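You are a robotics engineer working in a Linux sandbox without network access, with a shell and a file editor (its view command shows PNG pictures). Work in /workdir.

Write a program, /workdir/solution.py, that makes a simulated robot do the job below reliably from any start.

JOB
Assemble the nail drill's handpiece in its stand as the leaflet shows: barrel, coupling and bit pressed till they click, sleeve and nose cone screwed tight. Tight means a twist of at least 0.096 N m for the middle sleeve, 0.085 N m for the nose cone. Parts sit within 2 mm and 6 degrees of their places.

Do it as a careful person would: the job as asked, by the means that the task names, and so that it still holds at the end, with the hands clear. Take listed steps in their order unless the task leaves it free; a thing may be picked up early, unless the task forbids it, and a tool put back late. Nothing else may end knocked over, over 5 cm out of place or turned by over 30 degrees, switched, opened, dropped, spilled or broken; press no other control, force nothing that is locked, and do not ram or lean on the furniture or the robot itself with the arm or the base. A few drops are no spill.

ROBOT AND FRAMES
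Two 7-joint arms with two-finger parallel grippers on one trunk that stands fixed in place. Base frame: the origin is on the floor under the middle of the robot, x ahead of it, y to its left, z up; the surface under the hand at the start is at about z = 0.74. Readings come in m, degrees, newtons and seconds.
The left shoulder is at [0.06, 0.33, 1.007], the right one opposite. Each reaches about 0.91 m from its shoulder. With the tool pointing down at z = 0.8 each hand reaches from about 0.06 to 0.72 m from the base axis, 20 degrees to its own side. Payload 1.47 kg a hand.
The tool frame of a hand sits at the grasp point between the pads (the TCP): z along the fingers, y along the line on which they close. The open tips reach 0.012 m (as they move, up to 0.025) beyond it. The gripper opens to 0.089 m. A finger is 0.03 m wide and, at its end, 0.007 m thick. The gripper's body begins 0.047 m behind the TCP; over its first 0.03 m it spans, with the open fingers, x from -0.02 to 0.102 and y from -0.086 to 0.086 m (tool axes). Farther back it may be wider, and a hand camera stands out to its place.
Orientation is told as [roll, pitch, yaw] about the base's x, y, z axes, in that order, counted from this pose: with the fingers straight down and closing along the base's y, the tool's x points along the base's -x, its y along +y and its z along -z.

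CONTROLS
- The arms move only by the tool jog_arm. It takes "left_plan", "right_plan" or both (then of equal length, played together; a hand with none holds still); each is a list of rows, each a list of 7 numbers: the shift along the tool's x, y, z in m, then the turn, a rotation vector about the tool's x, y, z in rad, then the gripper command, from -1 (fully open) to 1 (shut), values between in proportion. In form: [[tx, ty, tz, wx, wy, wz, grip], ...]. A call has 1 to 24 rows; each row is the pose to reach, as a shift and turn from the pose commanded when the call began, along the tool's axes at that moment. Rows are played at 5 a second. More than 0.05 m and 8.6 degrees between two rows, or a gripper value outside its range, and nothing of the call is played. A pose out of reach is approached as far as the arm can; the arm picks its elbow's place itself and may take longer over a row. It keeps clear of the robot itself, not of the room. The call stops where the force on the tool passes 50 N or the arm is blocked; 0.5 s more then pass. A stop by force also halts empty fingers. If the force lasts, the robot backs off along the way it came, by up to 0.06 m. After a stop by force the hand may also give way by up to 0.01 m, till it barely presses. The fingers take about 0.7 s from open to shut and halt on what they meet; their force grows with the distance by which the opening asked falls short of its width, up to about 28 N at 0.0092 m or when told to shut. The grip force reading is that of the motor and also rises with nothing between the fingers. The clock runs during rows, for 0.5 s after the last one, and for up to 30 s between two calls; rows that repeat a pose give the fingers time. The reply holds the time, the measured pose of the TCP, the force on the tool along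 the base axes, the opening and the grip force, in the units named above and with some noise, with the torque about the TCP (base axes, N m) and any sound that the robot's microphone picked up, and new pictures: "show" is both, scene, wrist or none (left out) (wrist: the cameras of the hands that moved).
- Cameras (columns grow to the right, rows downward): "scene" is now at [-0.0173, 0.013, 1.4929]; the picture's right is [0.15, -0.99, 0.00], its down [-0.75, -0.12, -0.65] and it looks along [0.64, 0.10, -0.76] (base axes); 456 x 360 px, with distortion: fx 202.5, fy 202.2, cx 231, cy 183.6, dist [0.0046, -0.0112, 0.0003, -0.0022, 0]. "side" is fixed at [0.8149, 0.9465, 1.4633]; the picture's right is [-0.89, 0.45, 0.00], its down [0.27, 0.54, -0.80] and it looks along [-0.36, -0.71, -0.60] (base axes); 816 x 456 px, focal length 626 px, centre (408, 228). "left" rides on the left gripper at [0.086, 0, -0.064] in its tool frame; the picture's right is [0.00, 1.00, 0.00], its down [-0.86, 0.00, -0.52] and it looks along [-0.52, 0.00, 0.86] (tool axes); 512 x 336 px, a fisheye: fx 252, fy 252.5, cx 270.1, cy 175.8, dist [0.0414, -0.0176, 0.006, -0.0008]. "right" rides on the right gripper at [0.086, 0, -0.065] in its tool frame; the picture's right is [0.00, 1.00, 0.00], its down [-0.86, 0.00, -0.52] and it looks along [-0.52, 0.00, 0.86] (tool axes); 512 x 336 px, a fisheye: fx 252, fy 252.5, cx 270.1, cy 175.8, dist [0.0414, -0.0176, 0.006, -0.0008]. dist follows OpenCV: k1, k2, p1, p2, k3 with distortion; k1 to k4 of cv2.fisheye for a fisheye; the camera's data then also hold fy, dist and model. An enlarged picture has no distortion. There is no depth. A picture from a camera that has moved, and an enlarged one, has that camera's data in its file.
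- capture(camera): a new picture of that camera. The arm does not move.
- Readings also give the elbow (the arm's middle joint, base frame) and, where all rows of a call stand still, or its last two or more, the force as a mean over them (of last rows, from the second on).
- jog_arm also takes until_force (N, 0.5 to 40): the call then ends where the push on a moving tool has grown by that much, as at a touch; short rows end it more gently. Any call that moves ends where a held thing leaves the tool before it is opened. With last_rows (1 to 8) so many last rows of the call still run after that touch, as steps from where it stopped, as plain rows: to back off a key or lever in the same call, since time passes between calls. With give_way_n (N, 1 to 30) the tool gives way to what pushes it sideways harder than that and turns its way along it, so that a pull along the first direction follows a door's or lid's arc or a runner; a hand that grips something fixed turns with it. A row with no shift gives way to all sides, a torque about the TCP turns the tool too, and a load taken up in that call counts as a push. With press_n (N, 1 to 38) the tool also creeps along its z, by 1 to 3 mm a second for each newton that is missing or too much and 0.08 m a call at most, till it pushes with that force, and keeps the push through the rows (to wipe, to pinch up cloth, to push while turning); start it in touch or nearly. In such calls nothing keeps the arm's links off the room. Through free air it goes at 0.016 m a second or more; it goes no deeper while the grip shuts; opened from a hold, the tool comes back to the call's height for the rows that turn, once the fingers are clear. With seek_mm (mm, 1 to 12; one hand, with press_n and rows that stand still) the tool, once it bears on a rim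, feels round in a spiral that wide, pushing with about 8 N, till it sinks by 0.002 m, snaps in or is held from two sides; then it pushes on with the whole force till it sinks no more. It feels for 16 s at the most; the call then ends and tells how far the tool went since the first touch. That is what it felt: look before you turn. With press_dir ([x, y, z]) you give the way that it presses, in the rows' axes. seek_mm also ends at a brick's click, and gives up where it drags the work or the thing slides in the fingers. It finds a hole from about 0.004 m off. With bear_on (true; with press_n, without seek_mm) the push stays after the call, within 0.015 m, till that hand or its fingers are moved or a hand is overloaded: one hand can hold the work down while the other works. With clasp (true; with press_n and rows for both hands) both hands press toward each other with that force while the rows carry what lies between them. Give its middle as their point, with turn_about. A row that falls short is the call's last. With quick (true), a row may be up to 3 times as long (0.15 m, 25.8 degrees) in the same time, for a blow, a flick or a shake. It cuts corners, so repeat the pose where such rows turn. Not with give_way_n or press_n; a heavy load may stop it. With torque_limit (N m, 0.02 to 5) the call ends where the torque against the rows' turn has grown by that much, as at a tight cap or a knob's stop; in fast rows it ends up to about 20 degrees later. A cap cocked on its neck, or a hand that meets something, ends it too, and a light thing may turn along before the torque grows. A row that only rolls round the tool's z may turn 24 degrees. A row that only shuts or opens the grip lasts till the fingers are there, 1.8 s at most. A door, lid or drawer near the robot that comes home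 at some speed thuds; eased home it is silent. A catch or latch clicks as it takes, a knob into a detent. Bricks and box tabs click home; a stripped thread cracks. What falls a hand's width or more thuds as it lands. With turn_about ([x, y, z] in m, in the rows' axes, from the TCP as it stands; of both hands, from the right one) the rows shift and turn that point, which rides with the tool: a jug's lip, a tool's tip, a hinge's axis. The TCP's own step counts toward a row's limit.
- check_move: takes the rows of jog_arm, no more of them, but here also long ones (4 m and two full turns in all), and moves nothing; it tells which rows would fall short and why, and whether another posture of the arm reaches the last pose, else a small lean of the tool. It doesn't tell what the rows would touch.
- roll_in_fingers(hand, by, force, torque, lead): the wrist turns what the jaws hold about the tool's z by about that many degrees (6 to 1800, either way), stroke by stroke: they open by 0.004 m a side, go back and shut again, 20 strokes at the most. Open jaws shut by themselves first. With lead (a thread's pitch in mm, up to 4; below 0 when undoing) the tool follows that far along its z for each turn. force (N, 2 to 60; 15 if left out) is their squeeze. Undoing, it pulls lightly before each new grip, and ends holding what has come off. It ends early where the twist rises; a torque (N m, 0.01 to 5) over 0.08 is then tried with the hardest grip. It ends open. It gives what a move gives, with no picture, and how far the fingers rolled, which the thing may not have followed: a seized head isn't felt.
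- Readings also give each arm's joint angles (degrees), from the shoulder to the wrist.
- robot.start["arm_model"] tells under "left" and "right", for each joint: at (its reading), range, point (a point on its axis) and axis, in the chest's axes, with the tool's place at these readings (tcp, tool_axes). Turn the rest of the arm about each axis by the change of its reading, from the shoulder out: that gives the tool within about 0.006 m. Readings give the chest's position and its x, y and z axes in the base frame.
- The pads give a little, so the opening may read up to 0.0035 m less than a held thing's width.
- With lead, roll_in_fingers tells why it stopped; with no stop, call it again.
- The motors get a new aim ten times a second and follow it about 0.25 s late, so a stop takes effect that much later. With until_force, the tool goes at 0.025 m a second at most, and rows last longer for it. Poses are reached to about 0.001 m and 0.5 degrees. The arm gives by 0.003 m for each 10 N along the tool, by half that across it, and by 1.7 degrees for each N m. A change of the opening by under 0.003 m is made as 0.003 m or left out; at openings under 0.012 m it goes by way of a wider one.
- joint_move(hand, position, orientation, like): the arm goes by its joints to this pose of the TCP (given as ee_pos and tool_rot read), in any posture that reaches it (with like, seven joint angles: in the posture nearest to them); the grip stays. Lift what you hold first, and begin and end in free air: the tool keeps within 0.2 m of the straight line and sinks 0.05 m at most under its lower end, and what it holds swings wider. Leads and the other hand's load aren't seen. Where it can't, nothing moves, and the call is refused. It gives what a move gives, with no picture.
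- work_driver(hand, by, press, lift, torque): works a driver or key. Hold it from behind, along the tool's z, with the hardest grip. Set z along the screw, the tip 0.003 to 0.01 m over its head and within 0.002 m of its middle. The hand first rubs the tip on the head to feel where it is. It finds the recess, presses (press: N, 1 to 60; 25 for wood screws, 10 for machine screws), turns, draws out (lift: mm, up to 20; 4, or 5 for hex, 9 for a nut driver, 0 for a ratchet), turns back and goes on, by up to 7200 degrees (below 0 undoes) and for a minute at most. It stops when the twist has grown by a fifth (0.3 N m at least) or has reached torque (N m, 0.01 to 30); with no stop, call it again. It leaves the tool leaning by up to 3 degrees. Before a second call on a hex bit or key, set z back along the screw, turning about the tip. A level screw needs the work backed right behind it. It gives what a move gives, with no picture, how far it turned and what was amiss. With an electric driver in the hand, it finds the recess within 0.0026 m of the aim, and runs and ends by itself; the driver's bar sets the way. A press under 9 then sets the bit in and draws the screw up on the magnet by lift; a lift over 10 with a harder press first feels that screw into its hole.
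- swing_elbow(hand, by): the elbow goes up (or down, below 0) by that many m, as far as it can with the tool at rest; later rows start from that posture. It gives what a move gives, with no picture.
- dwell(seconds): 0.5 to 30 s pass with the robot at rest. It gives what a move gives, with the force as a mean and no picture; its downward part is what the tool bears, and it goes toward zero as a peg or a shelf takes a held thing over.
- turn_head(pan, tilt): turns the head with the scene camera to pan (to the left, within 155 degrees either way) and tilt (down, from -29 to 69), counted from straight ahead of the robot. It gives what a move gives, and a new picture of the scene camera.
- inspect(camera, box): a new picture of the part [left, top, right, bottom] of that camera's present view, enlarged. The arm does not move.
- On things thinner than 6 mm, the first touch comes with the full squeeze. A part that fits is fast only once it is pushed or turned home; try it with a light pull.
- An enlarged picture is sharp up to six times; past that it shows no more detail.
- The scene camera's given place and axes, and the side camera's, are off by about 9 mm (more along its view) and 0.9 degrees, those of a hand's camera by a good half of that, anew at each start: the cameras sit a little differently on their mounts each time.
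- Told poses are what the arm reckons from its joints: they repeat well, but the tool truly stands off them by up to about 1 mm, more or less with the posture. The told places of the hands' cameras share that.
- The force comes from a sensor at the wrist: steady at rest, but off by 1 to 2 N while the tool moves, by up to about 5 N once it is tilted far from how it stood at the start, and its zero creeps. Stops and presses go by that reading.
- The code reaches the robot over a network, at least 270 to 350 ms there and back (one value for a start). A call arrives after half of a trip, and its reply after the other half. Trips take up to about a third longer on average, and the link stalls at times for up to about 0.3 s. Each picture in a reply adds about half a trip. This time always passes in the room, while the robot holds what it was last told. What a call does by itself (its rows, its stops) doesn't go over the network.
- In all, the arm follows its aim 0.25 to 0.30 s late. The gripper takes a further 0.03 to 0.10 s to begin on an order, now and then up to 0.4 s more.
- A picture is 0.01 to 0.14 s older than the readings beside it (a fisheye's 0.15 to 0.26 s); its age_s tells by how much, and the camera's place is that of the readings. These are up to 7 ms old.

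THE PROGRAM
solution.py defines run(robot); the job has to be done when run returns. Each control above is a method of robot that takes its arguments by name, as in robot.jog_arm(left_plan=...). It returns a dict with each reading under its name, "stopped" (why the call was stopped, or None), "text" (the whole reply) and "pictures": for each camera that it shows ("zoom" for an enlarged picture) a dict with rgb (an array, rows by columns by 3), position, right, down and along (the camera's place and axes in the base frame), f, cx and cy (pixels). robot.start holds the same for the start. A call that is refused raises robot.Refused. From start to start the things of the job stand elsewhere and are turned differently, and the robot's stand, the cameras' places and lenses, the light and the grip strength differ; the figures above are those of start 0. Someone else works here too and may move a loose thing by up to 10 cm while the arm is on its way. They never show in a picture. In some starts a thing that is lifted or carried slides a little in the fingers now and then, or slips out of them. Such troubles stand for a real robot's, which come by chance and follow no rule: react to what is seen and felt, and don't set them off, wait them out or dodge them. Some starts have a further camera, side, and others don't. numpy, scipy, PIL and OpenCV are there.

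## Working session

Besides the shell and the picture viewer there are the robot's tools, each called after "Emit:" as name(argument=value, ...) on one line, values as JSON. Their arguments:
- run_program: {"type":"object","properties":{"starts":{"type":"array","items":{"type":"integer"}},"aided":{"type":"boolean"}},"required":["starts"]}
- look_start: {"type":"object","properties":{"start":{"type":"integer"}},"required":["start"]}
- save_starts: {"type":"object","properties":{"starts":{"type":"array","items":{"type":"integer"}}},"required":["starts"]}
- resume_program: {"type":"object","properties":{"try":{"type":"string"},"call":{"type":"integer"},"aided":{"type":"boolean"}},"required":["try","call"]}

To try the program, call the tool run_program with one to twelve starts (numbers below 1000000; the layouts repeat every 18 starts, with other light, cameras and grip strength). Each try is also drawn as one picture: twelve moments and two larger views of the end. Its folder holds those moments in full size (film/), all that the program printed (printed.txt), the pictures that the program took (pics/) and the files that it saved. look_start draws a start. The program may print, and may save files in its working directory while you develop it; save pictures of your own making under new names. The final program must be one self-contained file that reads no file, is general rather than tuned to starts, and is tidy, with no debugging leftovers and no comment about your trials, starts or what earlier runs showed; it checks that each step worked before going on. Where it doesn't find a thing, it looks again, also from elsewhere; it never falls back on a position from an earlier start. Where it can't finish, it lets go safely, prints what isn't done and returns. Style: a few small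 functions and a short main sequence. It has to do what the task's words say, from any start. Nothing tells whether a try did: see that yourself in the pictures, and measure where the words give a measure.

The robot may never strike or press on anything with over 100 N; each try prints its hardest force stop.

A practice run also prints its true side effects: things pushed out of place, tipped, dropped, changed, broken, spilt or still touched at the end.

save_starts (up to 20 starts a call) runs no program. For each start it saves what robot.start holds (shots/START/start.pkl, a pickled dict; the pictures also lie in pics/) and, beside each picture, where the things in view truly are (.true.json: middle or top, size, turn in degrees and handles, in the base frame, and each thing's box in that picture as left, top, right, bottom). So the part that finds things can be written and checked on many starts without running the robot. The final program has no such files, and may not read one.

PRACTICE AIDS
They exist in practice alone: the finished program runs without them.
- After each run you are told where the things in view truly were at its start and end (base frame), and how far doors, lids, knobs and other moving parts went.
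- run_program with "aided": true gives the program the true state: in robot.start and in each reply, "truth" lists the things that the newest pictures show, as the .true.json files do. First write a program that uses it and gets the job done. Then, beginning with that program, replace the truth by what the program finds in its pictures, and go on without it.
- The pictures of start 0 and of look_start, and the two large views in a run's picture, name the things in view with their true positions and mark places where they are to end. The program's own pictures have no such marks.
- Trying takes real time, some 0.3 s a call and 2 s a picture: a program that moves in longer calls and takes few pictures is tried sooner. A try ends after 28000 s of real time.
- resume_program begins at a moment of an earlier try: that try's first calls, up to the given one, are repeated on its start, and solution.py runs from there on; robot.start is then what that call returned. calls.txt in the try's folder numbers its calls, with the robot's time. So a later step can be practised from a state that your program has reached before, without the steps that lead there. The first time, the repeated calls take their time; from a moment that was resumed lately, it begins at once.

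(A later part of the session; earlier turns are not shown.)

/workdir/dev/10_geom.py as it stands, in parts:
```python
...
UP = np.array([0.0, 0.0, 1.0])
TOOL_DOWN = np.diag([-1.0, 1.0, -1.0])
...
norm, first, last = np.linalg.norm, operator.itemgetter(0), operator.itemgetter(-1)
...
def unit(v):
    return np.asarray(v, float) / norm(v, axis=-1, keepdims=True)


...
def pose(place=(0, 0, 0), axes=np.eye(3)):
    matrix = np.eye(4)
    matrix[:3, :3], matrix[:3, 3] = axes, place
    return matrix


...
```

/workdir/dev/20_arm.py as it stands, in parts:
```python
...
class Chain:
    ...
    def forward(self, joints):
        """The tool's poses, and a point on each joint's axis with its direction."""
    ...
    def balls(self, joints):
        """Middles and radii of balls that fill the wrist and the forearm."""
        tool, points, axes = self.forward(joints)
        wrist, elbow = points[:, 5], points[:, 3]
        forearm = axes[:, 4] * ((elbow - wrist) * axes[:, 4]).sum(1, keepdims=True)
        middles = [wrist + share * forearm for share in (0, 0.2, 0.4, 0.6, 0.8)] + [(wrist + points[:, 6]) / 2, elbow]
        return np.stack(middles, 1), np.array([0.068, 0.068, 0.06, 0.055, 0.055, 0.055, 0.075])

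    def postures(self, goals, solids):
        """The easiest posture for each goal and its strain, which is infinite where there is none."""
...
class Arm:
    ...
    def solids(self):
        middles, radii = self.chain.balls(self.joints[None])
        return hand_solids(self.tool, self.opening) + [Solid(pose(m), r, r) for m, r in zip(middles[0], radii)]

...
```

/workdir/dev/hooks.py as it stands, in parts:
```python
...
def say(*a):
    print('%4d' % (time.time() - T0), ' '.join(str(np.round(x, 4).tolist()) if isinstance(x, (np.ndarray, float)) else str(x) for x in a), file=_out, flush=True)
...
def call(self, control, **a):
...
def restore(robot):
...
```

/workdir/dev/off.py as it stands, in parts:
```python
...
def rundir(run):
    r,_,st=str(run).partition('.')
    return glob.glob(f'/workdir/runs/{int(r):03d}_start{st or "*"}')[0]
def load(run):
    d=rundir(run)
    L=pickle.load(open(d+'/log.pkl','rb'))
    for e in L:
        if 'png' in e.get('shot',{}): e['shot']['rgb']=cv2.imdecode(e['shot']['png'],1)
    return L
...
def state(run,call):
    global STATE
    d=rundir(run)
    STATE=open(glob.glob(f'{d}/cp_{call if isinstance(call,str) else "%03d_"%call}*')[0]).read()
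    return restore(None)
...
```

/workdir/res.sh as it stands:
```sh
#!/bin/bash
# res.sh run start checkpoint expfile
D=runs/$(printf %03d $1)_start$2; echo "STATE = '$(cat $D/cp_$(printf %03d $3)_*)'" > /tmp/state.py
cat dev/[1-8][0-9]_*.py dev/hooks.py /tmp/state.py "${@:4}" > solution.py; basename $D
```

```bash
cd /workdir && grep -n "TROUBLE\|checkpoint\|Error\|refused" runs/022_start8/out.txt | cut -c1-150; echo; grep -n "TROUBLE\|checkpoint\|Error\|refused" runs/022_start9/out.txt | cut -c1-150; echo;  grep -n "TROUBLE\|checkpoint\|Error\|refused" runs/022_start7/out.txt | cut -c1-150; echo; grep -n "TROUBLE\|checkpoint\|Error\|refused" runs/022_start10/out.txt | cut -c1-150
```

```text
44: 516 == checkpoint 123 searched t 314.0
52: 548   !refused joint_move was refused: it found no way there; nothing moved
53: 549   !refused joint_move was refused: it found no way there; nothing moved
54: 549   !refused joint_move was refused: it found no way there; nothing moved
55: 550   !refused joint_move was refused: it found no way there; nothing moved
56: 551   !refused joint_move was refused: it found no way there; nothing moved
57: 551   !refused joint_move was refused: it found no way there; nothing moved
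58: 551 TROUBLE the left hand cannot get there
60: 554   !refused joint_move was refused: it found no way there; nothing moved
61: 555   !refused joint_move was refused: it found no way there; nothing moved
62: 556   !refused joint_move was refused: it found no way there; nothing moved
63: 557   !refused joint_move was refused: it found no way there; nothing moved
64: 557   !refused joint_move was refused: it found no way there; nothing moved
65: 558   !refused joint_move was refused: it found no way there; nothing moved
66: 559   !refused joint_move was refused: it found no way there; nothing moved
67: 559   !refused joint_move was refused: it found no way there; nothing moved
68: 560   !refused joint_move was refused: it found no way there; nothing moved
69: 560   !refused joint_move was refused: it found no way there; nothing moved
70: 561   !refused joint_move was refused: it found no way there; nothing moved
71: 562   !refused joint_move was refused: it found no way there; nothing moved
72: 562   !refused joint_move was refused: it found no way there; nothing moved
73: 563   !refused joint_move was refused: it found no way there; nothing moved
74: 564   !refused joint_move was refused: it found no way there; nothing moved
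75: 564   !refused joint_move was refused: it found no way there; nothing moved
76: 565   !refused joint_move was refused: it found no way there; nothing moved
77: 566   !refused joint_move was refused: it found no way there; nothing moved
78: 566   !refused joint_move was refused: it found no way there; nothing moved
79: 567   !refused joint_move was refused: it found no way there; nothing moved
80: 567   !refused joint_move was refused: it found no way there; nothing moved
81: 568   !refused joint_move was refused: it found no way there; nothing moved
82: 568   !refused joint_move was refused: it found no way there; nothing moved
83: 569   !refused joint_move was refused: it found no way there; nothing moved
84: 570   !refused joint_move was refused: it found no way there; nothing moved
85: 570   !refused joint_move was refused: it found no way there; nothing moved
86: 571   !refused joint_move was refused: it found no way there; nothing moved
87: 571   !refused joint_move was refused: it found no way there; nothing moved
88: 572   !refused joint_move was refused: it found no way there; nothing moved
89: 572   !refused joint_move was refused: it found no way there; nothing moved
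90: 573   !refused joint_move was refused: it found no way there; nothing moved
91: 573   !refused joint_move was refused: it found no way there; nothing moved
92: 574   !refused joint_move was refused: it found no way there; nothing moved
93: 575   !refused joint_move was refused: it found no way there; nothing moved
94: 575   !refused joint_move was refused: it found no way there; nothing moved
95: 576   !refused joint_move was refused: it found no way there; nothing moved
96: 576   !refused joint_move was refused: it found no way there; nothing moved
97: 577   !refused joint_move was refused: it found no way there; nothing moved
98: 577   !refused joint_move was refused: it found no way there; nothing moved
99: 578   !refused joint_move was refused: it found no way there; nothing moved
100: 579   !refused joint_move was refused: it found no way there; nothing moved
101: 579   !refused joint_move was refused: it found no way there; nothing moved
102: 580   !refused joint_move was refused: it found no way there; nothing moved
103: 583   !refused joint_move was refused: it found no way there; nothing moved
104: 583   !refused joint_move was refused: it found no way there; nothing moved
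105: 584   !refused joint_move was refused: it found no way there; nothing moved
106: 585   !refused joint_move was refused: it found no way there; nothing moved
107: 586   !refused joint_move was refused: it found no way there; nothing moved
108: 586   !refused joint_move was refused: it found no way there; nothing moved
109: 587   !refused joint_move was refused: it found no way there; nothing moved
110: 588   !refused joint_move was refused: it found no way there; nothing moved
111: 588   !refused joint_move was refused: it found no way there; nothing moved
112: 589   !refused joint_move was refused: it found no way there; nothing moved
113: 590   !refused joint_move was refused: it found no way there; nothing moved
114: 590   !refused joint_move was refused: it found no way there; nothing moved
115: 591   !refused joint_move was refused: it found no way there; nothing moved
116: 592   !refused joint_move was refused: it found no way there; nothing moved
117: 592   !refused joint_move was refused: it found no way there; nothing moved
118: 593   !refused joint_move was refused: it found no way there; nothing moved
119: 594   !refused joint_move was refused: it found no way there; nothing moved
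120: 595   !refused joint_move was refused: it found no way there; nothing moved
121: 595   !refused joint_move was refused: it found no way there; nothing moved
122: 596   !refused joint_move was refused: it found no way there; nothing moved
123: 597   !refused joint_move was refused: it found no way there; nothing moved
124: 598   !refused joint_move was refused: it found no way there; nothing moved
125: 598   !refused joint_move was refused: it found no way there; nothing moved
126: 599   !refused joint_move was refused: it found no way there; nothing moved
127: 600   !refused joint_move was refused: it found no way there; nothing moved
128: 600   !refused joint_move was refused: it found no way there; nothing moved
129: 601   !refused joint_move was refused: it found no way there; nothing moved
130: 602   !refused joint_move was refused: it found no way there; nothing moved
131: 602   !refused joint_move was refused: it found no way there; nothing moved
132: 603   !refused joint_move was refused: it found no way there; nothing moved
133: 603   !refused joint_move was refused: it found no way there; nothing moved
134: 604   !refused joint_move was refused: it found no way there; nothing moved
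135: 605   !refused joint_move was refused: it found no way there; nothing moved
136: 606   !refused joint_move was refused: it found no way there; nothing moved
137: 606   !refused joint_move was refused: it found no way there; nothing moved
138: 607   !refused joint_move was refused: it found no way there; nothing moved
139: 607   !refused joint_move was refused: it found no way there; nothing moved
140: 608   !refused joint_move was refused: it found no way there; nothing moved
141: 609   !refused joint_move was refused: it found no way there; nothing moved
142: 609   !refused joint_move was refused: it found no way there; nothing moved
143: 610   !refused joint_move was refused: it found no way there; nothing moved
144: 610   !refused joint_move was refused: it found no way there; nothing moved
145: 611   !refused joint_move was refused: it found no way there; nothing moved
146: 612   !refused joint_move was refused: it found no way there; nothing moved
147: 612   !refused joint_move was refused: it found no way there; nothing moved
148: 613   !refused joint_move was refused: it found no way there; nothing moved
149: 614   !refused joint_move was refused: it found no way there; nothing moved
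150: 614   !refused joint_move was refused: it found no way there; nothing moved
151: 615   !refused joint_move was refused: it found no way there; nothing moved
152: 616   !refused joint_move was refused: it found no way there; nothing moved
153: 616   !refused joint_move was refused: it found no way there; nothing moved
154: 617   !refused joint_move was refused: it found no way there; nothing moved
155: 618   !refused joint_move was refused: it found no way there; nothing moved
156: 618   !refused joint_move was refused: it found no way there; nothing moved
157: 619   !refused joint_move was refused: it found no way there; nothing moved
158: 620   !refused joint_move was refused: it found no way there; nothing moved
159: 620   !refused joint_move was refused: it found no way there; nothing moved
160: 621   !refused joint_move was refused: it found no way there; nothing moved
161: 622   !refused joint_move was refused: it found no way there; nothing moved
162: 622   !refused joint_move was refused: it found no way there; nothing moved
163: 622 TROUBLE the barrel could not be fetched
165: 625   !refused joint_move was refused: it found no way there; nothing moved
166: 625   !refused joint_move was refused: it found no way there; nothing moved
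167: 626   !refused joint_move was refused: it found no way there; nothing moved
168: 627   !refused joint_move was refused: it found no way there; nothing moved
169: 628   !refused joint_move was refused: it found no way there; nothing moved
170: 629   !refused joint_move was refused: it found no way there; nothing moved
171: 629   !refused joint_move was refused: it found no way there; nothing moved
172: 630   !refused joint_move was refused: it found no way there; nothing moved
173: 631   !refused joint_move was refused: it found no way there; nothing moved
174: 631   !refused joint_move was refused: it found no way there; nothing moved
175: 632   !refused joint_move was refused: it found no way there; nothing moved
176: 633   !refused joint_move was refused: it found no way there; nothing moved
177: 633 TROUBLE the left hand cannot get there
179: 636   !refused joint_move was refused: it found no way there; nothing moved
180: 636   !refused joint_move was refused: it found no way there; nothing moved
181: 637   !refused joint_move was refused: it found no way there; nothing moved
182: 638   !refused joint_move was refused: it found no way there; nothing moved
183: 638   !refused joint_move was refused: it found no way there; nothing moved
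184: 639   !refused joint_move was refused: it found no way there; nothing moved
185: 640   !refused joint_move was refused: it found no way there; nothing moved
186: 640   !refused joint_move was refused: it found no way there; nothing moved
187: 641   !refused joint_move was refused: it found no way there; nothing moved
188: 642   !refused joint_move was refused: it found no way there; nothing moved
189: 642   !refused joint_move was refused: it found no way there; nothing moved
190: 643   !refused joint_move was refused: it found no way there; nothing moved
191: 644   !refused joint_move was refused: it found no way there; nothing moved
192: 644   !refused joint_move was refused: it found no way there; nothing moved
193: 645   !refused joint_move was refused: it found no way there; nothing moved
194: 645   !refused joint_move was refused: it found no way there; nothing moved
195: 646   !refused joint_move was refused: it found no way there; nothing moved
196: 647   !refused joint_move was refused: it found no way there; nothing moved
197: 647   !refused joint_move was refused: it found no way there; nothing moved
198: 648   !refused joint_move was refused: it found no way there; nothing moved
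199: 648   !refused joint_move was refused: it found no way there; nothing moved
200: 649   !refused joint_move was refused: it found no way there; nothing moved
201: 650   !refused joint_move was refused: it found no way there; nothing moved
202: 650   !refused joint_move was refused: it found no way there; nothing moved
203: 651   !refused joint_move was refused: it found no way there; nothing moved
204: 652   !refused joint_move was refused: it found no way there; nothing moved
205: 653   !refused joint_move was refused: it found no way there; nothing moved
206: 653   !refused joint_move was refused: it found no way there; nothing moved
207: 654   !refused joint_move was refused: it found no way there; nothing moved
208: 655   !refused joint_move was refused: it found no way there; nothing moved
209: 655   !refused joint_move was refused: it found no way there; nothing moved
210: 656   !refused joint_move was refused: it found no way there; nothing moved
211: 657   !refused joint_move was refused: it found no way there; nothing moved
212: 657   !refused joint_move was refused: it found no way there; nothing moved
213: 658   !refused joint_move was refused: it found no way there; nothing moved
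214: 659   !refused joint_move was refused: it found no way there; nothing moved
215: 659   !refused joint_move was refused: it found no way there; nothing moved
216: 660   !refused joint_move was refused: it found no way there; nothing moved
217: 661   !refused joint_move was refused: it found no way there; nothing moved
218: 661   !refused joint_move was refused: it found no way there; nothing moved
219: 662   !refused joint_move was refused: it found no way there; nothing moved
220: 663   !refused joint_move was refused: it found no way there; nothing moved
221: 664   !refused joint_move was refused: it found no way there; nothing moved
222: 665   !refused joint_move was refused: it found no way there; nothing moved
223: 665   !refused joint_move was refused: it found no way there; nothing moved
224: 666   !refused joint_move was refused: it found no way there; nothing moved
225: 667   !refused joint_move was refused: it found no way there; nothing moved
226: 667   !refused joint_move was refused: it found no way there; nothing moved
227: 668   !refused joint_move was refused: it found no way there; nothing moved
228: 668   !refused joint_move was refused: it found no way there; nothing moved
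229: 669   !refused joint_move was refused: it found no way there; nothing moved
230: 670   !refused joint_move was refused: it found no way there; nothing moved
231: 670   !refused joint_move was refused: it found no way there; nothing moved
232: 671   !refused joint_move was refused: it found no way there; nothing moved
233: 672   !refused joint_move was refused: it found no way there; nothing moved
234: 673   !refused joint_move was refused: it found no way there; nothing moved
235: 673   !refused joint_move was refused: it found no way there; nothing moved
236: 674   !refused joint_move was refused: it found no way there; nothing moved
237: 675   !refused joint_move was refused: it found no way there; nothing moved
238: 675   !refused joint_move was refused: it found no way there; nothing moved
239: 676   !refused joint_move was refused: it found no way there; nothing moved
240: 677   !refused joint_move was refused: it found no way there; nothing moved
241: 677   !refused joint_move was refused: it found no way there; nothing moved
242: 678   !refused joint_move was refused: it found no way there; nothing moved
243: 679   !refused joint_move was refused: it found no way there; nothing moved
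244: 680   !refused joint_move was refused: it found no way there; nothing moved
245: 680   !refused joint_move was refused: it found no way there; nothing moved
246: 681   !refused joint_move was refused: it found no way there; nothing moved
247: 682   !refused joint_move was refused: it found no way there; nothing moved
248: 682   !refused joint_move was refused: it found no way there; nothing moved
249: 683   !refused joint_move was refused: it found no way there; nothing moved
250: 684   !refused joint_move was refused: it found no way there; nothing moved
251: 684   !refused joint_move was refused: it found no way there; nothing moved
252: 685   !refused joint_move was refused: it found no way there; nothing moved
253: 686   !refused joint_move was refused: it found no way there; nothing moved
254: 686   !refused joint_move was refused: it found no way there; nothing moved
255: 687   !refused joint_move was refused: it found no way there; nothing moved
256: 687   !refused joint_move was refused: it found no way there; nothing moved
257: 688   !refused joint_move was refused: it found no way there; nothing moved
258: 689   !refused joint_move was refused: it found no way there; nothing moved
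259: 689   !refused joint_move was refused: it found no way there; nothing moved
260: 690   !refused joint_move was refused: it found no way there; nothing moved
261: 690   !refused joint_move was refused: it found no way there; nothing moved
262: 691   !refused joint_move was refused: it found no way there; nothing moved
263: 692   !refused joint_move was refused: it found no way there; nothing moved
264: 692   !refused joint_move was refused: it found no way there; nothing moved
265: 693   !refused joint_move was refused: it found no way there; nothing moved
266: 693   !refused joint_move was refused: it found no way there; nothing moved
267: 694   !refused joint_move was refused: it found no way there; nothing moved
268: 694   !refused joint_move was refused: it found no way there; nothing moved
269: 695   !refused joint_move was refused: it found no way there; nothing moved
270: 695   !refused joint_move was refused: it found no way there; nothing moved
271: 696   !refused joint_move was refused: it found no way there; nothing moved
272: 696   !refused joint_move was refused: it found no way there; nothing moved
273: 697   !refused joint_move was refused: it found no way there; nothing moved
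274: 697   !refused joint_move was refused: it found no way there; nothing moved
275: 698   !refused joint_move was refused: it found no way there; nothing moved
276: 698   !refused joint_move was refused: it found no way there; nothing moved
277: 699   !refused joint_move was refused: it found no way there; nothing moved
278: 699   !refused joint_move was refused: it found no way there; nothing moved
279: 700   !refused joint_move was refused: it found no way there; nothing moved
280: 700   !refused joint_move was refused: it found no way there; nothing moved
281: 701   !refused joint_move was refused: it found no way there; nothing moved
282: 701 TROUBLE the barrel could not be fetched
284: 702   !refused joint_move was refused: it found no way there; nothing moved
285: 703   !refused joint_move was refused: it found no way there; nothing moved
286: 704   !refused joint_move was refused: it found no way there; nothing moved
287: 704   !refused joint_move was refused: it found no way there; nothing moved
288: 705   !refused joint_move was refused: it found no way there; nothing moved
289: 705   !refused joint_move was refused: it found no way there; nothing moved
290: 706   !refused joint_move was refused: it found no way there; nothing moved
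291: 706   !refused joint_move was refused: it found no way there; nothing moved
292: 707   !refused joint_move was refused: it found no way there; nothing moved
293: 707   !refused joint_move was refused: it found no way there; nothing moved
294: 708   !refused joint_move was refused: it found no way there; nothing moved
295: 708   !refused joint_move was refused: it found no way there; nothing moved
296: 709   !refused joint_move was refused: it found no way there; nothing moved
297: 709   !refused joint_move was refused: it found no way there; nothing moved
298: 710   !refused joint_move was refused: it found no way there; nothing moved
299: 710   !refused joint_move was refused: it found no way there; nothing moved
300: 711   !refused joint_move was refused: it found no way there; nothing moved
301: 711   !refused joint_move was refused: it found no way there; nothing moved
302: 712   !refused joint_move was refused: it found no way there; nothing moved
303: 712   !refused joint_move was refused: it found no way there; nothing moved
304: 713   !refused joint_move was refused: it found no way there; nothing moved
305: 713   !refused joint_move was refused: it found no way there; nothing moved
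306: 714   !refused joint_move was refused: it found no way there; nothing moved
307: 714   !refused joint_move was refused: it found no way there; nothing moved
308: 715   !refused joint_move was refused: it found no way there; nothing moved
309: 715   !refused joint_move was refused: it found no way there; nothing moved
310: 716   !refused joint_move was refused: it found no way there; nothing moved
311: 716   !refused joint_move was refused: it found no way there; nothing moved
312: 717   !refused joint_move was refused: it found no way there; nothing moved
313: 717   !refused joint_move was refused: it found no way there; nothing moved
314: 718   !refused joint_move was refused: it found no way there; nothing moved
315: 718   !refused joint_move was refused: it found no way there; nothing moved
316: 719   !refused joint_move was refused: it found no way there; nothing moved
317: 719   !refused joint_move was refused: it found no way there; nothing moved
318: 720   !refused joint_move was refused: it found no way there; nothing moved
319: 720   !refused joint_move was refused: it found no way there; nothing moved
320: 721   !refused joint_move was refused: it found no way there; nothing moved
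321: 721   !refused joint_move was refused: it found no way there; nothing moved
322: 722   !refused joint_move was refused: it found no way there; nothing moved
323: 722   !refused joint_move was refused: it found no way there; nothing moved
324: 723   !refused joint_move was refused: it found no way there; nothing moved
325: 723   !refused joint_move was refused: it found no way there; nothing moved
326: 724   !refused joint_move was refused: it found no way there; nothing moved
327: 725   !refused joint_move was refused: it found no way there; nothing moved
328: 725   !refused joint_move was refused: it found no way there; nothing moved
329: 726   !refused joint_move was refused: it found no way there; nothing moved
330: 726   !refused joint_move was refused: it found no way there; nothing moved
331: 727   !refused joint_move was refused: it found no way there; nothing moved
332: 727   !refused joint_move was refused: it found no way there; nothing moved
333: 730   !refused joint_move was refused: it found no way there; nothing moved
334: 731   !refused joint_move was refused: it found no way there; nothing moved
335: 731   !refused joint_move was refused: it found no way there; nothing moved
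336: 732   !refused joint_move was refused: it found no way there; nothing moved
337: 732   !refused joint_move was refused: it found no way there; nothing moved
338: 733   !refused joint_move was refused: it found no way there; nothing moved
339: 733   !refused joint_move was refused: it found no way there; nothing moved
340: 734   !refused joint_move was refused: it found no way there; nothing moved
341: 734   !refused joint_move was refused: it found no way there; nothing moved
342: 734   !refused joint_move was refused: it found no way there; nothing moved
343: 735   !refused joint_move was refused: it found no way there; nothing moved
344: 736   !refused joint_move was refused: it found no way there; nothing moved
345: 736   !refused joint_move was refused: it found no way there; nothing moved
346: 736   !refused joint_move was refused: it found no way there; nothing moved
347: 737   !refused joint_move was refused: it found no way there; nothing moved
348: 737   !refused joint_move was refused: it found no way there; nothing moved
349: 738   !refused joint_move was refused: it found no way there; nothing moved
350: 738   !refused joint_move was refused: it found no way there; nothing moved
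351: 739   !refused joint_move was refused: it found no way there; nothing moved
352: 739   !refused joint_move was refused: it found no way there; nothing moved
353: 740   !refused joint_move was refused: it found no way there; nothing moved
354: 740   !refused joint_move was refused: it found no way there; nothing moved
355: 741   !refused joint_move was refused: it found no way there; nothing moved
356: 741   !refused joint_move was refused: it found no way there; nothing moved
357: 742   !refused joint_move was refused: it found no way there; nothing moved
358: 742   !refused joint_move was refused: it found no way there; nothing moved
359: 743   !refused joint_move was refused: it found no way there; nothing moved
360: 743   !refused joint_move was refused: it found no way there; nothing moved
361: 744   !refused joint_move was refused: it found no way there; nothing moved
362: 744   !refused joint_move was refused: it found no way there; nothing moved
363: 745   !refused joint_move was refused: it found no way there; nothing moved
382: 924 TROUBLE the barrel could not be fetched
435:1215 == checkpoint 282 done barrel t 769.8
484:1332 TROUBLE the motor was not made out from above
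491:1341 TROUBLE the motor was not made out from above
516:1382 TROUBLE the motor was not made out from above
566:1495 == checkpoint 383 done motor t 984.0
704:1893 == checkpoint 480 done coupling t 1149.7
724:1934   !refused joint_move was refused: it found no way there; nothing moved
726:1937   !refused joint_move was refused: it found no way there; nothing moved
727:1938   !refused joint_move was refused: it found no way there; nothing moved
728:1939   !refused joint_move was refused: it found no way there; nothing moved
729:1940   !refused joint_move was refused: it found no way there; nothing moved
730:1940   !refused joint_move was refused: it found no way there; nothing moved
731:1940 TROUBLE the right hand cannot get there
835:2409 == checkpoint 574 done middle sleeve t 1437.5
941:2624 == checkpoint 647 done bearing t 1570.6
999:2735 == checkpoint 690 done spindle t 1653.3
1056:2824 == checkpoint 732 done lock ring t 1738.9
1165:    if r.get('time', 0) > 1900: raise SystemError('time cap')
1167:SystemError: time cap

44: 516 == checkpoint 123 searched t 331.5
80: 695 == checkpoint 183 done barrel t 442.9
98: 771 == checkpoint 213 done motor t 505.7
142:1003 == checkpoint 279 done coupling t 633.1
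177:1398 == checkpoint 340 done middle sleeve t 853.5
220:1580 == checkpoint 404 done bearing t 968.5
238:1699 == checkpoint 436 done spindle t 1036.5
265:1864 == checkpoint 481 done lock ring t 1134.7
298:2352 == checkpoint 541 done nose cone t 1354.2
306:2389   !refused a part slipped out of the fingers
307:2390   !refused a part slipped out of the fingers
308:2393   !refused a part slipped out of the fingers
309:2397   !refused a part slipped out of the fingers
310:2398   !refused a part slipped out of the fingers
311:2402   !refused a part slipped out of the fingers
312:2402 TROUBLE the right hand cannot get there
331:2535 TROUBLE no way was found to take the bit
359:2703 TROUBLE the bit is not where it was
438:    if r.get('time', 0) > 1900: raise SystemError('time cap')
440:SystemError: time cap

42: 475 == checkpoint 111 searched t 286.2
80: 682 == checkpoint 178 done barrel t 413.5
89: 721 TROUBLE the right hand cannot get there
102: 790 TROUBLE the right hand cannot get there
131: 956 == checkpoint 288 done motor t 661.5
173:1207 == checkpoint 354 done coupling t 780.4
206:1562 == checkpoint 416 done middle sleeve t 988.7
296:2061 == checkpoint 561 done bearing t 1232.4
314:2162 == checkpoint 593 done spindle t 1298.1
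332:2259 == checkpoint 624 done lock ring t 1365.2
390:2832 == checkpoint 722 done nose cone t 1648.4
412:2944 == checkpoint 758 done bit t 1713.6

22: 198   !refused joint_move was refused: it found no way there; nothing moved
47: 547 == checkpoint 127 searched t 364.0
83: 709 == checkpoint 187 done barrel t 475.0
101: 795 == checkpoint 223 done motor t 547.8
141:1051 == checkpoint 288 done coupling t 669.4
174:1440 == checkpoint 348 done middle sleeve t 892.0
216:1665 TROUBLE the left hand cannot get there
262:1889 TROUBLE the bearing is not home
286:1992 TROUBLE the bearing is not home
304:2052 == checkpoint 564 done bearing t 1276.0
331:2198 == checkpoint 605 done spindle t 1359.3
349:2286 == checkpoint 636 done lock ring t 1424.9
395:2891 == checkpoint 719 done nose cone t 1696.9
417:2989 == checkpoint 749 done bit t 1756.9
```

```bash
cd /workdir && sed -n '44,52p;363,384p' runs/022_start8/out.txt | cut -c1-170; sed -n '716,724p;731,740p' runs/022_start8/out.txt | cut -c1-170; grep -n "joint_move" runs/022_start8/calls.txt | sed -n '1,3p' | cut -c1-300; sed -n '128,140p' runs/022_start8/calls.txt | cut -c1-260; cat dev/off.py
```

```text
 516 == checkpoint 123 searched t 314.0
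 517   plan left 0 3.4106
 518   plan right 0 inf
 518   grasp left 0.035 [[-0.133, 0.694, -0.707], [0.003, -0.014, 0.056]] direct
 532   last look 0.4453 [-0.3292, -0.6456, -0.7299] 1.2153
 537   at grasp [0.2233, -0.434, 0.155] [0.7, -0.4, -0.2] None
 539   closed 0.026 28.3 [0.7, -0.5, -0.5]
 545   lifted 0.026 [0.0, -0.4, -0.3]
 548   !refused joint_move was refused: it found no way there; nothing moved
 745   !refused joint_move was refused: it found no way there; nothing moved
 750   survey [0.78, 0.1, 0.7422] [0.27, 0.27, 0.17]
 754   survey [0.42, 0.5, 0.7422] [0.27, 0.18]
 762   survey [0.42, 0.1, 0.7422] [0.15, 0.13]
 777   survey [0.6, -0.1, 0.7422] [0.24, 0.17, 0.14, 0.14, 0.14, 0.12]
 791   survey [0.78, -0.1, 0.7422] [0.2, 0.17, 0.14, 0.13]
 795   survey [0.42, -0.1, 0.7422] []
 799   survey [0.6, -0.3, 0.7422] [0.13]
 803   survey [0.78, -0.3, 0.7422] [0.15, 0.15]
 807   survey [0.42, -0.3, 0.7422] [0.19]
 811   survey [0.6, -0.5, 0.7422] [0.28, 0.26, 0.15, 0.14]
 823   examine right [0.7425, -0.5455, 0.7602] nose cone 0.2529
 841     #171 found motor 0.08 alt 0.09 flip 0.07 err 959.2 tilt 90/0 [0.733, -0.586, 0.754] [1.0, -0.0, -0.0]
 858   examine right [0.737, -0.5773, 0.7602] bearing 0.2385
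 879     #179 found bearing 0.13 alt 0.09 flip 0.06 err 518.3 tilt 132/0 [0.748, -0.565, 0.758] [0.11, -0.73, -0.68]
 890   survey [0.78, -0.5, 0.7422] [0.5, 0.3, 0.26]
 900   examine right [0.7188, -0.5687, 0.7602] nose cone 0.2593
 918     #188 found nose cone 0.12 alt 0.09 flip 0.08 err 520.7 tilt 68/0 [0.718, -0.552, 0.772] [-0.01, -0.93, 0.37]
 924   survey [0.42, -0.5, 0.7422] [0.16]
 924 TROUBLE the barrel could not be fetched
 924    truth barrel [0.324, 0.42, 0.971] yaw 150.0 tilt 46 [0.938, 1.004]
 948   put down [0.0731, 0.6099, -1.6728] [-0.3, -0.3, 0.7]
1920   #489 jog_arm stops so far: 1, the hardest at 50 N
1920   at grasp [-0.8589, -0.0864, -0.0316] [-1.2, 0.2, 0.6] None
1922   #490 jog_arm stops so far: 1, the hardest at 50 N
1922   closed 0.026 27.8 [-1.2, 0.2, 0.8]
1927   #491 jog_arm stops so far: 1, the hardest at 50 N
1929   #492 jog_arm stops so far: 1, the hardest at 50 N
1929   lifted 0.026 [-0.8, 0.2, 0.4]
1933   #493 jog_arm stops so far: 1, the hardest at 50 N
1934   !refused joint_move was refused: it found no way there; nothing moved
1940 TROUBLE the right hand cannot get there
1940    truth middle sleeve [0.63, 0.17, 0.93] yaw -39.0 tilt 90 [0.911, 0.95]
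1943   #495 jog_arm stops so far: 1, the hardest at 50 N
1947   #496 joint_move stops so far: 1, the hardest at 50 N
1951   #497 joint_move stops so far: 1, the hardest at 50 N
1954   #498 jog_arm stops so far: 1, the hardest at 50 N
1964   #499 jog_arm stops so far: 1, the hardest at 50 N
1964   put down [-0.4891, 0.0615, -1.3542] [-1.0, 0.5, 2.2]
1966   #500 jog_arm stops so far: 1, the hardest at 50 N
1968   #501 jog_arm stops so far: 1, the hardest at 50 N
1:1 1.9 s joint_move
2:2 5.9 s joint_move
3:3 9.9 s joint_move
128 331.8 s jog_arm
129 332.1 s inspect
130 334.9 s jog_arm
131 337.5 s jog_arm
132 339.0 s jog_arm
133 341.3 s jog_arm
134 342.7 s jog_arm
135 344.5 s jog_arm
136 347.8 s jog_arm
137 385.9 s jog_arm
138 391.4 s jog_arm
139 429.1 s jog_arm
140 448.7 s joint_move
import sys,glob,pickle,time,os
os.environ["OMP_NUM_THREADS"]=os.environ["OPENBLAS_NUM_THREADS"]="1"
NOLOG=1
def say(*a): print(*[np.round(x,4).tolist() if isinstance(x,(np.ndarray,float)) else x for x in a])
for _f in sorted(glob.glob('/workdir/dev/[1-8][0-9]_*.py')): exec(compile(open(_f).read(),_f,'exec'))
np.set_printoptions(precision=4,suppress=True,linewidth=200)
def rundir(run):
    r,_,st=str(run).partition('.')
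    return glob.glob(f'/workdir/runs/{int(r):03d}_start{st or "*"}')[0]
def load(run):
    d=rundir(run)
    L=pickle.load(open(d+'/log.pkl','rb'))
    for e in L:
        if 'png' in e.get('shot',{}): e['shot']['rgb']=cv2.imdecode(e['shot']['png'],1)
    return L
def view_of(e,mount=None):
    if e['cam']=='scene': return View(e['shot'])
    T=e['tools'][e['cam']]; m=e['mount'] if mount is None else mount
    v=View(e['shot'],T@m@inverse(T)); v.tool=T
    if e.get('white') is not None: v.white=e['white']
    return v
def draw(v,items,scale=1,crop=None,col=(0,255,0)):
    im=cv2.resize(v.rgb.astype(np.uint8),None,fx=scale,fy=scale,interpolation=cv2.INTER_CUBIC).copy()
    for pts in items:
        if len(pts)==0: continue
        for u in (v.pixels(pts)+0.5)*scale-0.5:
            if 0<=u[0]<im.shape[1]-1 and 0<=u[1]<im.shape[0]-1: im[int(round(u[1])),int(round(u[0]))]=col
    return im
def sheet(ims,cols,path='/tmp/a.png'):
    h=max(i.shape[0] for i in ims);w=max(i.shape[1] for i in ims)
    S=np.zeros((h*((len(ims)+cols-1)//cols),w*cols,3),np.uint8)
    for k,i in enumerate(ims): S[k//cols*h:k//cols*h+i.shape[0],k%cols*w:k%cols*w+i.shape[1]]=i
    cv2.imwrite(path,S[...,::-1])
def circle_map(pairs,rs,zs,half=None):
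    "pairs: (view, where)"
    out=0
    for v,W in pairs:
        loc=apply(inverse(W),v.eye); f=np.arctan2(loc[1],loc[0])
        a=f+(np.linspace(-1.45,1.45,40) if half else np.linspace(0,2*np.pi,72,endpoint=False))
        Z,R,A=np.meshgrid(zs,rs,a,indexing='ij')
        P=np.stack([R*np.cos(A),R*np.sin(A),Z],-1).reshape(len(zs),-1,3); Q=np.stack([R*np.cos(A+1e-3),R*np.sin(A+1e-3),Z],-1).reshape(len(zs),-1,3)
        u=v.pixels(apply(W,P)); d=unit(v.pixels(apply(W,Q))-u+1e-12)
        E=sample(v.edges(0),u); s=E[...,0]*(d[...,1]**2-d[...,0]**2)-2*E[...,1]*d[...,0]*d[...,1]
        out=out+s.reshape(len(zs),len(rs),-1).mean(2)
    return out/len(pairs)
def peaks(M,rs,zs,n=14,thr=0.1):
    D=cv2.dilate(M.astype(np.float32),np.ones((7,7))); i,j=np.where((M.astype(np.float32)>=D)&(M>thr)); o=np.argsort(-M[i,j])[:n]
    return sorted([(round(float(rs[j[k]])*1e3,2),round(float(zs[i[k]])*1e3,2),round(float(M[i[k],j[k]]),2)) for k in o],key=lambda t:t[1])
def score(S,W,v,count=700,blur=0):
    P,D=S.outline(W,v.eye,count=count)
    return (Match(v,P,D,W[:3,3]).sums(np.zeros((1,6)))[0],len(P)) if len(P) else (0,0)
def refine_profile(make,params,pairs,fixed=(),iters=4,steps=(0.8,0.4,0.2,0.1),shift=0.0008,tilt=0.5):
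    "make(params)->section"
    params=dict(params)
    def total(p):
        S=Shape(*make(**p)); r=np.array([score(S,W,v) for v,W in pairs]); return r[:,0].sum()/r[:,1].sum()
    for it in range(iters):
        S=Shape(*make(**params)); pairs[:]=[(v,fit(S,W,[v],shift,tilt,rounds=18,tries=500)[0]) for v,W in pairs]
        best=total(params)
        for k in params:
            if k in fixed: continue
            for st in steps[min(it,len(steps)-2):]:
                for sg in (1,-1):
                    p=dict(params); p[k]=round(p[k]+sg*st,3); s=total(p)
                    if s>best: best,params=s,p; break
    print(round(best,3),make(**params))
    return params
def state(run,call):
    global STATE
    d=rundir(run)
    STATE=open(glob.glob(f'{d}/cp_{call if isinstance(call,str) else "%03d_"%call}*')[0]).read()
    return restore(None)
_say=say
exec(compile(open('/workdir/dev/hooks.py').read(),'hooks','exec'))
say=_say

def bench_of(L):
    b=Bench(); ok=read_scene(view_of(L[0]),b); assert ok
    return b

def saved_bench(n):
    b=Bench(); b.table,b.stand,b.board,b.leaflet,c=pickle.load(open(f'/tmp/b{n}.pkl','rb')); b.clutter=[Solid(w,*h) for w,h in c]; return b
def whites(L,b):
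    W={}
    for e in L:
        if e['tag']=='calib': W.setdefault(e['cam'],[]).append(unit(np.median(view_of(e).colours(apply(b.stand,rings([(0.035,0.015),(0.045,0.015)],40))),0))*3**.5)
    W={k:np.median(v,0) for k,v in W.items()}
    for e in L: e['white']=W.get(e['cam'])
    return W
```

```bash
cd /workdir && cat > /tmp/r1.py <<'E'
exec(open('/workdir/dev/off.py').read())
J=pickle.load(open(rundir('22.8')+'/jogs.pkl','rb'))
rig,bench,_=state('22.8','*searched')
print(np.degrees(rig.left.chain.limits).round(0).tolist())
for j in J:
    if 128<=j[1]<=142 or 488<=j[1]<=496:
        a=getattr(rig,j[0]); q=j[9]
        print(j[0],j[1],j[5][:3,3].round(3),j[5][:3,2].round(2),np.degrees(q).round(0),'elbow',a.chain.balls(q[None])[0][0,-1].round(2), 'miss %.1f'%(1e3*norm((j[4]-j[5])[:3,3])))
print(bench.stand[:3,3],bench.board[:3,3])
E
python3 /tmp/r1.py
```

```text
[[-175.0, 175.0], [-116.0, 118.0], [-175.0, 175.0], [-3.0, 181.0], [-175.0, 175.0], [-95.0, 178.0], [-175.0, 175.0]]
left 130 [0.595 0.345 0.795] [ 0.64 -0.32 -0.7 ] [-38.  34.  17. 134. -58. -30.  23.] elbow [0.23 0.44 1.22] miss 0.7
left 131 [0.612 0.337 0.778] [ 0.64 -0.32 -0.7 ] [-35.  38.  17. 130. -54. -30.  21.] elbow [0.25 0.44 1.21] miss 0.5
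left 133 [0.612 0.337 0.804] [ 0.64 -0.31 -0.7 ] [-38.  34.  20. 131. -58. -27.  26.] elbow [0.23 0.44 1.22] miss 0.6
left 134 [0.612 0.338 0.843] [ 0.64 -0.31 -0.7 ] [-49.  30.  31. 129. -73. -20.  40.] elbow [0.2  0.45 1.24] miss 0.4
left 135 [0.592 0.337 0.933] [ 0.64 -0.31 -0.7 ] [ -42.   16.   23.  119. -115.  -29.   92.] elbow [0.17 0.4  1.28] miss 1.2
left 136 [0.592 0.337 0.964] [ 0.64 -0.31 -0.7 ] [ -38.   13.   19.  115. -122.  -32.  103.] elbow [0.16 0.39 1.28] miss 1.2
left 137 [0.592 0.337 0.993] [ 0.64 -0.31 -0.7 ] [ -34.   11.   16.  110. -128.  -36.  112.] elbow [0.16 0.38 1.28] miss 0.9
left 138 [0.592 0.337 1.024] [ 0.64 -0.31 -0.7 ] [ -32.   10.   14.  106. -133.  -40.  119.] elbow [0.15 0.37 1.29] miss 0.6
left 139 [0.592 0.337 1.053] [ 0.64 -0.31 -0.7 ] [ -30.    9.   13.  101. -138.  -43.  126.] elbow [0.15 0.37 1.29] miss 0.5
right 488 [0.634 0.153 0.798] [ 0.43  0.54 -0.72] [ 26.  52.  18.  92.  10.  -5. -29.] elbow [ 0.29 -0.2   1.15] miss 0.7
right 489 [0.645 0.166 0.779] [ 0.43  0.54 -0.72] [ 28.  57.  17.  86.   9.  -4. -29.] elbow [ 0.29 -0.19  1.13] miss 0.9
right 491 [0.645 0.166 0.804] [ 0.43  0.54 -0.72] [ 28.  53.  16.  88.  10.  -2. -28.] elbow [ 0.29 -0.19  1.14] miss 0.3
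right 492 [0.645 0.166 0.844] [ 0.43  0.54 -0.72] [ 29.  48.  15.  89.  10.   1. -26.] elbow [ 0.28 -0.2   1.16] miss 0.4
right 493 [0.625 0.166 0.934] [ 0.43  0.54 -0.72] [ 31.  36.  13.  93.  10.   9. -22.] elbow [ 0.24 -0.21  1.21] miss 1.2
right 494 [0.625 0.166 0.948] [ 0.43  0.54 -0.72] [ 31.  35.  12.  92.  10.  11. -22.] elbow [ 0.23 -0.21  1.22] miss 0.5
right 495 [0.626 0.166 0.979] [ 0.43  0.54 -0.72] [ 31.  32.  12.  91.  10.  15. -20.] elbow [ 0.23 -0.22  1.23] miss 1.1
[0.6512 0.0507 0.7542] [0.6421 0.0511 0.7512]
```

```bash
cd /workdir && cat > /tmp/r2.py <<'E'
exec(open('/workdir/dev/off.py').read())
J=pickle.load(open(rundir('22.8')+'/jogs.pkl','rb'))
rig,bench,_=state('22.8','*searched')
for n in (135,136,137,138,139,493,494):
    j=[j for j in J if j[1]==n][0]; a=getattr(rig,j[0]); q=j[9]
    goals=np.array([pose([0.33,a.side*0.42,1.0],TOOL_DOWN), pose([0.6,0.05,1.0],TOOL_DOWN)])
    for g,t in zip(goals,a.chain.postures(goals,bench.solids())[0]):
        count=int(np.ceil((abs(t-q)*[1,1,1,1,.7,.7,.2]).max()/0.9))
        w=np.linspace(q,t,count+1)
        out=[]
        for u,v in zip(w,w[1:]):
            P=a.chain.forward(np.linspace(u,v,20))[0][:,:3,3]
            out.append(round(min(P[0,2],P[-1,2])-P[:,2].min(),3))
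        print(n,np.degrees(t).round(0),count,out)
E
python3 /tmp/r2.py
```

```text
135 [-18. -39.   0. 145.   0.  74. 162.] 2 [np.float64(0.0), np.float64(0.0)]
135 [  24.   27.    5.   75.   -2.   78. -151.] 2 [np.float64(0.0), np.float64(0.002)]
136 [-18. -39.   0. 145.   0.  74. 162.] 2 [np.float64(0.0), np.float64(0.0)]
136 [  24.   27.    5.   75.   -2.   78. -151.] 2 [np.float64(0.0), np.float64(0.0)]
137 [-18. -39.   0. 145.   0.  74. 162.] 2 [np.float64(0.0), np.float64(0.0)]
137 [  24.   27.    5.   75.   -2.   78. -151.] 2 [np.float64(0.0), np.float64(0.0)]
138 [-18. -39.   0. 145.   0.  74. 162.] 2 [np.float64(0.0), np.float64(0.0)]
138 [  24.   27.    5.   75.   -2.   78. -151.] 2 [np.float64(0.0), np.float64(0.0)]
139 [-18. -39.   0. 145.   0.  74. 162.] 2 [np.float64(0.0), np.float64(0.0)]
139 [  24.   27.    5.   75.   -2.   78. -151.] 2 [np.float64(0.0), np.float64(0.0)]
493 [-18. -39.  -0. 145.  -0.  74. 162.] 2 [np.float64(0.0), np.float64(0.0)]
493 [  35.   43.    0.   50.   -0.   87. -145.] 2 [np.float64(0.0), np.float64(0.0)]
494 [-18. -39.  -0. 145.  -0.  74. 162.] 2 [np.float64(0.0), np.float64(0.0)]
494 [  35.   43.    0.   50.   -0.   87. -145.] 2 [np.float64(0.0), np.float64(0.0)]
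```

```bash
cd /workdir && cat > /tmp/e1.py <<'E'
def run(robot):
    rig, bench, _ = restore(robot)
    arm = rig.left
    goal = np.radians([24, 27, 5, 75, -2, 78, -151])
    def move(posture, like=True):
        tool = arm.chain.forward(posture[None])[0][0]
        o = Rotation.from_matrix(tool[:3, :3] @ TOOL_DOWN).as_euler("xyz", degrees=True)
        try:
            rig.call("joint_move", hand=arm.name, position=tool[:3, 3].tolist(), orientation=o.tolist(), **(dict(like=np.degrees(posture).tolist()) if like else {}))
            say('ok', np.degrees(posture).round(), np.degrees(arm.joints).round(), arm.tool[:3,3])
            return True
        except Trouble as t:
            say('no', np.degrees(posture).round(), tool[:3,3])
    say(np.degrees(arm.joints))
    for k in range(6):
        for f in (1, 0.5, 0.35, 0.25, 0.12, 0.06):
            if move(arm.joints + f * (goal - arm.joints)): break
        if abs(goal - arm.joints).max() < 0.2: break
E
./res.sh 22 8 123 /tmp/e1.py
```

```text
022_start8
```

Emit:
resume_program(try="022_start8", call=135)

```text
start 8: the program ran to its end; ended at 358 s after 16 calls; force stops 0; side effects: drill barrel is still touched; picture: runs/023_start8/film.png
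truly, at the start (base frame, m): handpiece stand middle [0.652, 0.05, 0.772], turned -90.0 degrees; drill motor middle [0.769, 0.372, 0.774], turned -132.0 degrees; ball bearing middle [0.692, -0.05, 0.76], turned -90.0 degrees; chuck spindle middle [0.692, -0.115, 0.777], turned -90.0 degrees; lock ring middle [0.591, -0.098, 0.758], turned 143.0 degrees; handpiece barrel middle [0.637, 0.328, 0.762], turned -111.0 degrees; shaft coupling middle [0.649, -0.055, 0.755], turned -65.0 degrees; middle sleeve middle [0.649, 0.17, 0.763], turned -39.0 degrees; nose cone middle [0.608, -0.043, 0.763], turned 113.0 degrees; carbide barrel bit middle [0.606, -0.15, 0.769], turned -90.0 degrees
truly, at the end (base frame, m): handpiece stand middle [0.652, 0.05, 0.772], turned -90.0 degrees; drill motor middle [0.769, 0.372, 0.774], turned -132.0 degrees; ball bearing middle [0.692, -0.05, 0.76], turned -90.0 degrees; chuck spindle middle [0.692, -0.115, 0.777], turned -90.0 degrees; lock ring middle [0.591, -0.098, 0.758], turned 143.0 degrees; handpiece barrel middle [0.59, 0.047, 0.973], turned 148.0 degrees; shaft coupling middle [0.649, -0.055, 0.755], turned -65.0 degrees; middle sleeve middle [0.649, 0.17, 0.763], turned -39.0 degrees; nose cone middle [0.608, -0.043, 0.763], turned 113.0 degrees; carbide barrel bit middle [0.606, -0.15, 0.769], turned -90.0 degrees; handpiece lesson board middle [0.642, 0.05, 0.755], turned -90.0 degrees; leaflet middle [0.882, 0.064, 0.873], turned -83.0 degrees
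```

```bash
cd /workdir && cut -c1-200 runs/023_start8/out.txt | head -40
```

```text
 222 [-42.1, 15.9, 22.7, 119.2, -114.7, -28.8, 92.0]
 222   !refused joint_move was refused: it found no way there; nothing moved
 222 no [24.0, 27.0, 5.0, 75.0, -2.0, 78.0, -151.0] [0.5974, 0.0477, 1.0027]
 223   !refused joint_move was refused: it found no way there; nothing moved
 223 no [-9.0, 21.0, 14.0, 97.0, -58.0, 25.0, -29.0] [0.7706, 0.3129, 1.0314]
 223   !refused joint_move was refused: it found no way there; nothing moved
 223 no [-19.0, 20.0, 17.0, 104.0, -75.0, 9.0, 7.0] [0.7561, 0.3352, 1.0202]
 224   !refused joint_move was refused: it found no way there; nothing moved
 224 no [-26.0, 19.0, 18.0, 108.0, -87.0, -2.0, 31.0] [0.7283, 0.3396, 1.0012]
 226 ok [-34.0, 17.0, 21.0, 114.0, -101.0, -16.0, 63.0] [-34.0, 17.0, 20.0, 115.0, -98.0, -16.0, 60.0] [0.6689, 0.3383, 0.967]
 226   !refused joint_move was refused: it found no way there; nothing moved
 226 no [24.0, 27.0, 5.0, 75.0, -2.0, 78.0, -151.0] [0.5974, 0.0477, 1.0027]
 227   !refused joint_move was refused: it found no way there; nothing moved
 227 no [-5.0, 22.0, 13.0, 95.0, -50.0, 31.0, -46.0] [0.7649, 0.2963, 1.0256]
 227   !refused joint_move was refused: it found no way there; nothing moved
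 227 no [-14.0, 20.0, 15.0, 101.0, -64.0, 17.0, -14.0] [0.7648, 0.3269, 1.024]
 228   !refused joint_move was refused: it found no way there; nothing moved
 228 no [-20.0, 20.0, 17.0, 105.0, -74.0, 8.0, 7.0] [0.7516, 0.3369, 1.0147]
 230 ok [-27.0, 18.0, 19.0, 110.0, -86.0, -5.0, 34.0] [-26.0, 18.0, 18.0, 110.0, -87.0, -5.0, 35.0] [0.7174, 0.3404, 0.9934]
 231   !refused joint_move was refused: it found no way there; nothing moved
 231 no [24.0, 27.0, 5.0, 75.0, -2.0, 78.0, -151.0] [0.5974, 0.0477, 1.0027]
 232   !refused joint_move was refused: it found no way there; nothing moved
 232 no [-1.0, 23.0, 11.0, 92.0, -45.0, 37.0, -58.0] [0.7593, 0.2778, 1.0243]
 232   !refused joint_move was refused: it found no way there; nothing moved
 232 no [-9.0, 21.0, 13.0, 98.0, -58.0, 24.0, -30.0] [0.7683, 0.3131, 1.0281]
 233   !refused joint_move was refused: it found no way there; nothing moved
 233 no [-14.0, 20.0, 15.0, 101.0, -66.0, 16.0, -11.0] [0.7644, 0.3274, 1.0246]
 234 ok [-20.0, 19.0, 16.0, 106.0, -77.0, 5.0, 13.0] [-20.0, 19.0, 16.0, 106.0, -78.0, 5.0, 14.0] [0.7466, 0.337, 1.0124]
 239 ok [24.0, 27.0, 5.0, 75.0, -2.0, 78.0, -151.0] [24.0, 27.0, 5.0, 75.0, -2.0, 78.0, -151.0] [0.5972, 0.0482, 1.003]
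```

```bash
cd /workdir && cat > /tmp/r3.py <<'E'
exec(open('/workdir/dev/off.py').read())
rig,bench,_=state('22.8','*searched')
a=rig.left
S=[[-42.1, 15.9, 22.7, 119.2, -114.7, -28.8, 92.0],[-34.0, 17.0, 20.0, 115.0, -98.0, -16.0, 60.0],[-26.0, 18.0, 18.0, 110.0, -87.0, -5.0, 35.0],[-20.0, 19.0, 16.0, 106.0, -78.0, 5.0, 14.0]]
G=np.radians([24,27,5,75,-2,78,-151])
for s,fs in zip(S,[(1,.5,.35,.25,.12),(1,.5,.35,.25,.12),(1,.5,.35,.25,.12),(1,)]):
    q=np.radians(s)
    for f in fs:
        T=a.chain.forward(np.linspace(q,q+f*(G-q),40))[0]; P=T[:,:3,3]
        d=unit(P[-1]-P[0]); dev=norm(np.cross(P-P[0],d),axis=1).max()
        dev2=norm(P-np.linspace(P[0],P[-1],40),axis=1).max()
        tilt=np.degrees(np.arccos(-T[:,2,2]))
        up=T[0,:3,:3].T@UP; t2=np.degrees(np.arccos(np.clip((T[:,:3,:3]@up)[:,2],-1,1)))
        print(f,'dev %.3f %.3f sink %.3f rise %.3f'%(dev,dev2,min(P[0,2],P[-1,2])-P[:,2].min(),P[:,2].max()-max(P[0,2],P[-1,2])),'tilt',tilt[[0,-1]].round(),tilt.max().round(),'held tilt end',t2[-1].round(),'max',t2.max().round())
E
python3 /tmp/r3.py
```

```text
1 dev 0.200 0.223 sink 0.000 rise 0.029 tilt [45.  0.] 55.0 held tilt end 45.0 max 79.0
0.5 dev 0.022 0.053 sink 0.000 rise 0.000 tilt [45. 50.] 55.0 held tilt end 75.0 max 75.0
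0.35 dev 0.007 0.024 sink 0.000 rise 0.000 tilt [45. 55.] 55.0 held tilt end 61.0 max 61.0
0.25 dev 0.004 0.012 sink 0.000 rise 0.000 tilt [45. 55.] 55.0 held tilt end 47.0 max 47.0
0.12 dev 0.001 0.003 sink 0.000 rise 0.000 tilt [45. 51.] 51.0 held tilt end 24.0 max 24.0
1 dev 0.119 0.173 sink 0.000 rise 0.023 tilt [51.  0.] 54.0 held tilt end 51.0 max 72.0
0.5 dev 0.032 0.044 sink 0.000 rise 0.001 tilt [51. 45.] 54.0 held tilt end 65.0 max 65.0
0.35 dev 0.010 0.021 sink 0.000 rise 0.000 tilt [51. 52.] 54.0 held tilt end 50.0 max 50.0
0.25 dev 0.004 0.010 sink 0.000 rise 0.000 tilt [51. 54.] 54.0 held tilt end 38.0 max 38.0
0.12 dev 0.001 0.002 sink 0.000 rise 0.000 tilt [51. 54.] 54.0 held tilt end 19.0 max 19.0
1 dev 0.068 0.134 sink 0.000 rise 0.026 tilt [54.  0.] 55.0 held tilt end 54.0 max 67.0
0.5 dev 0.035 0.036 sink 0.000 rise 0.004 tilt [54. 41.] 55.0 held tilt end 56.0 max 56.0
0.35 dev 0.013 0.017 sink 0.000 rise 0.000 tilt [54. 49.] 55.0 held tilt end 43.0 max 43.0
0.25 dev 0.005 0.009 sink 0.000 rise 0.000 tilt [54. 52.] 55.0 held tilt end 32.0 max 32.0
0.12 dev 0.001 0.002 sink 0.000 rise 0.000 tilt [54. 54.] 55.0 held tilt end 16.0 max 16.0
1 dev 0.041 0.105 sink 0.002 rise 0.017 tilt [54.  0.] 54.0 held tilt end 54.0 max 62.0
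```

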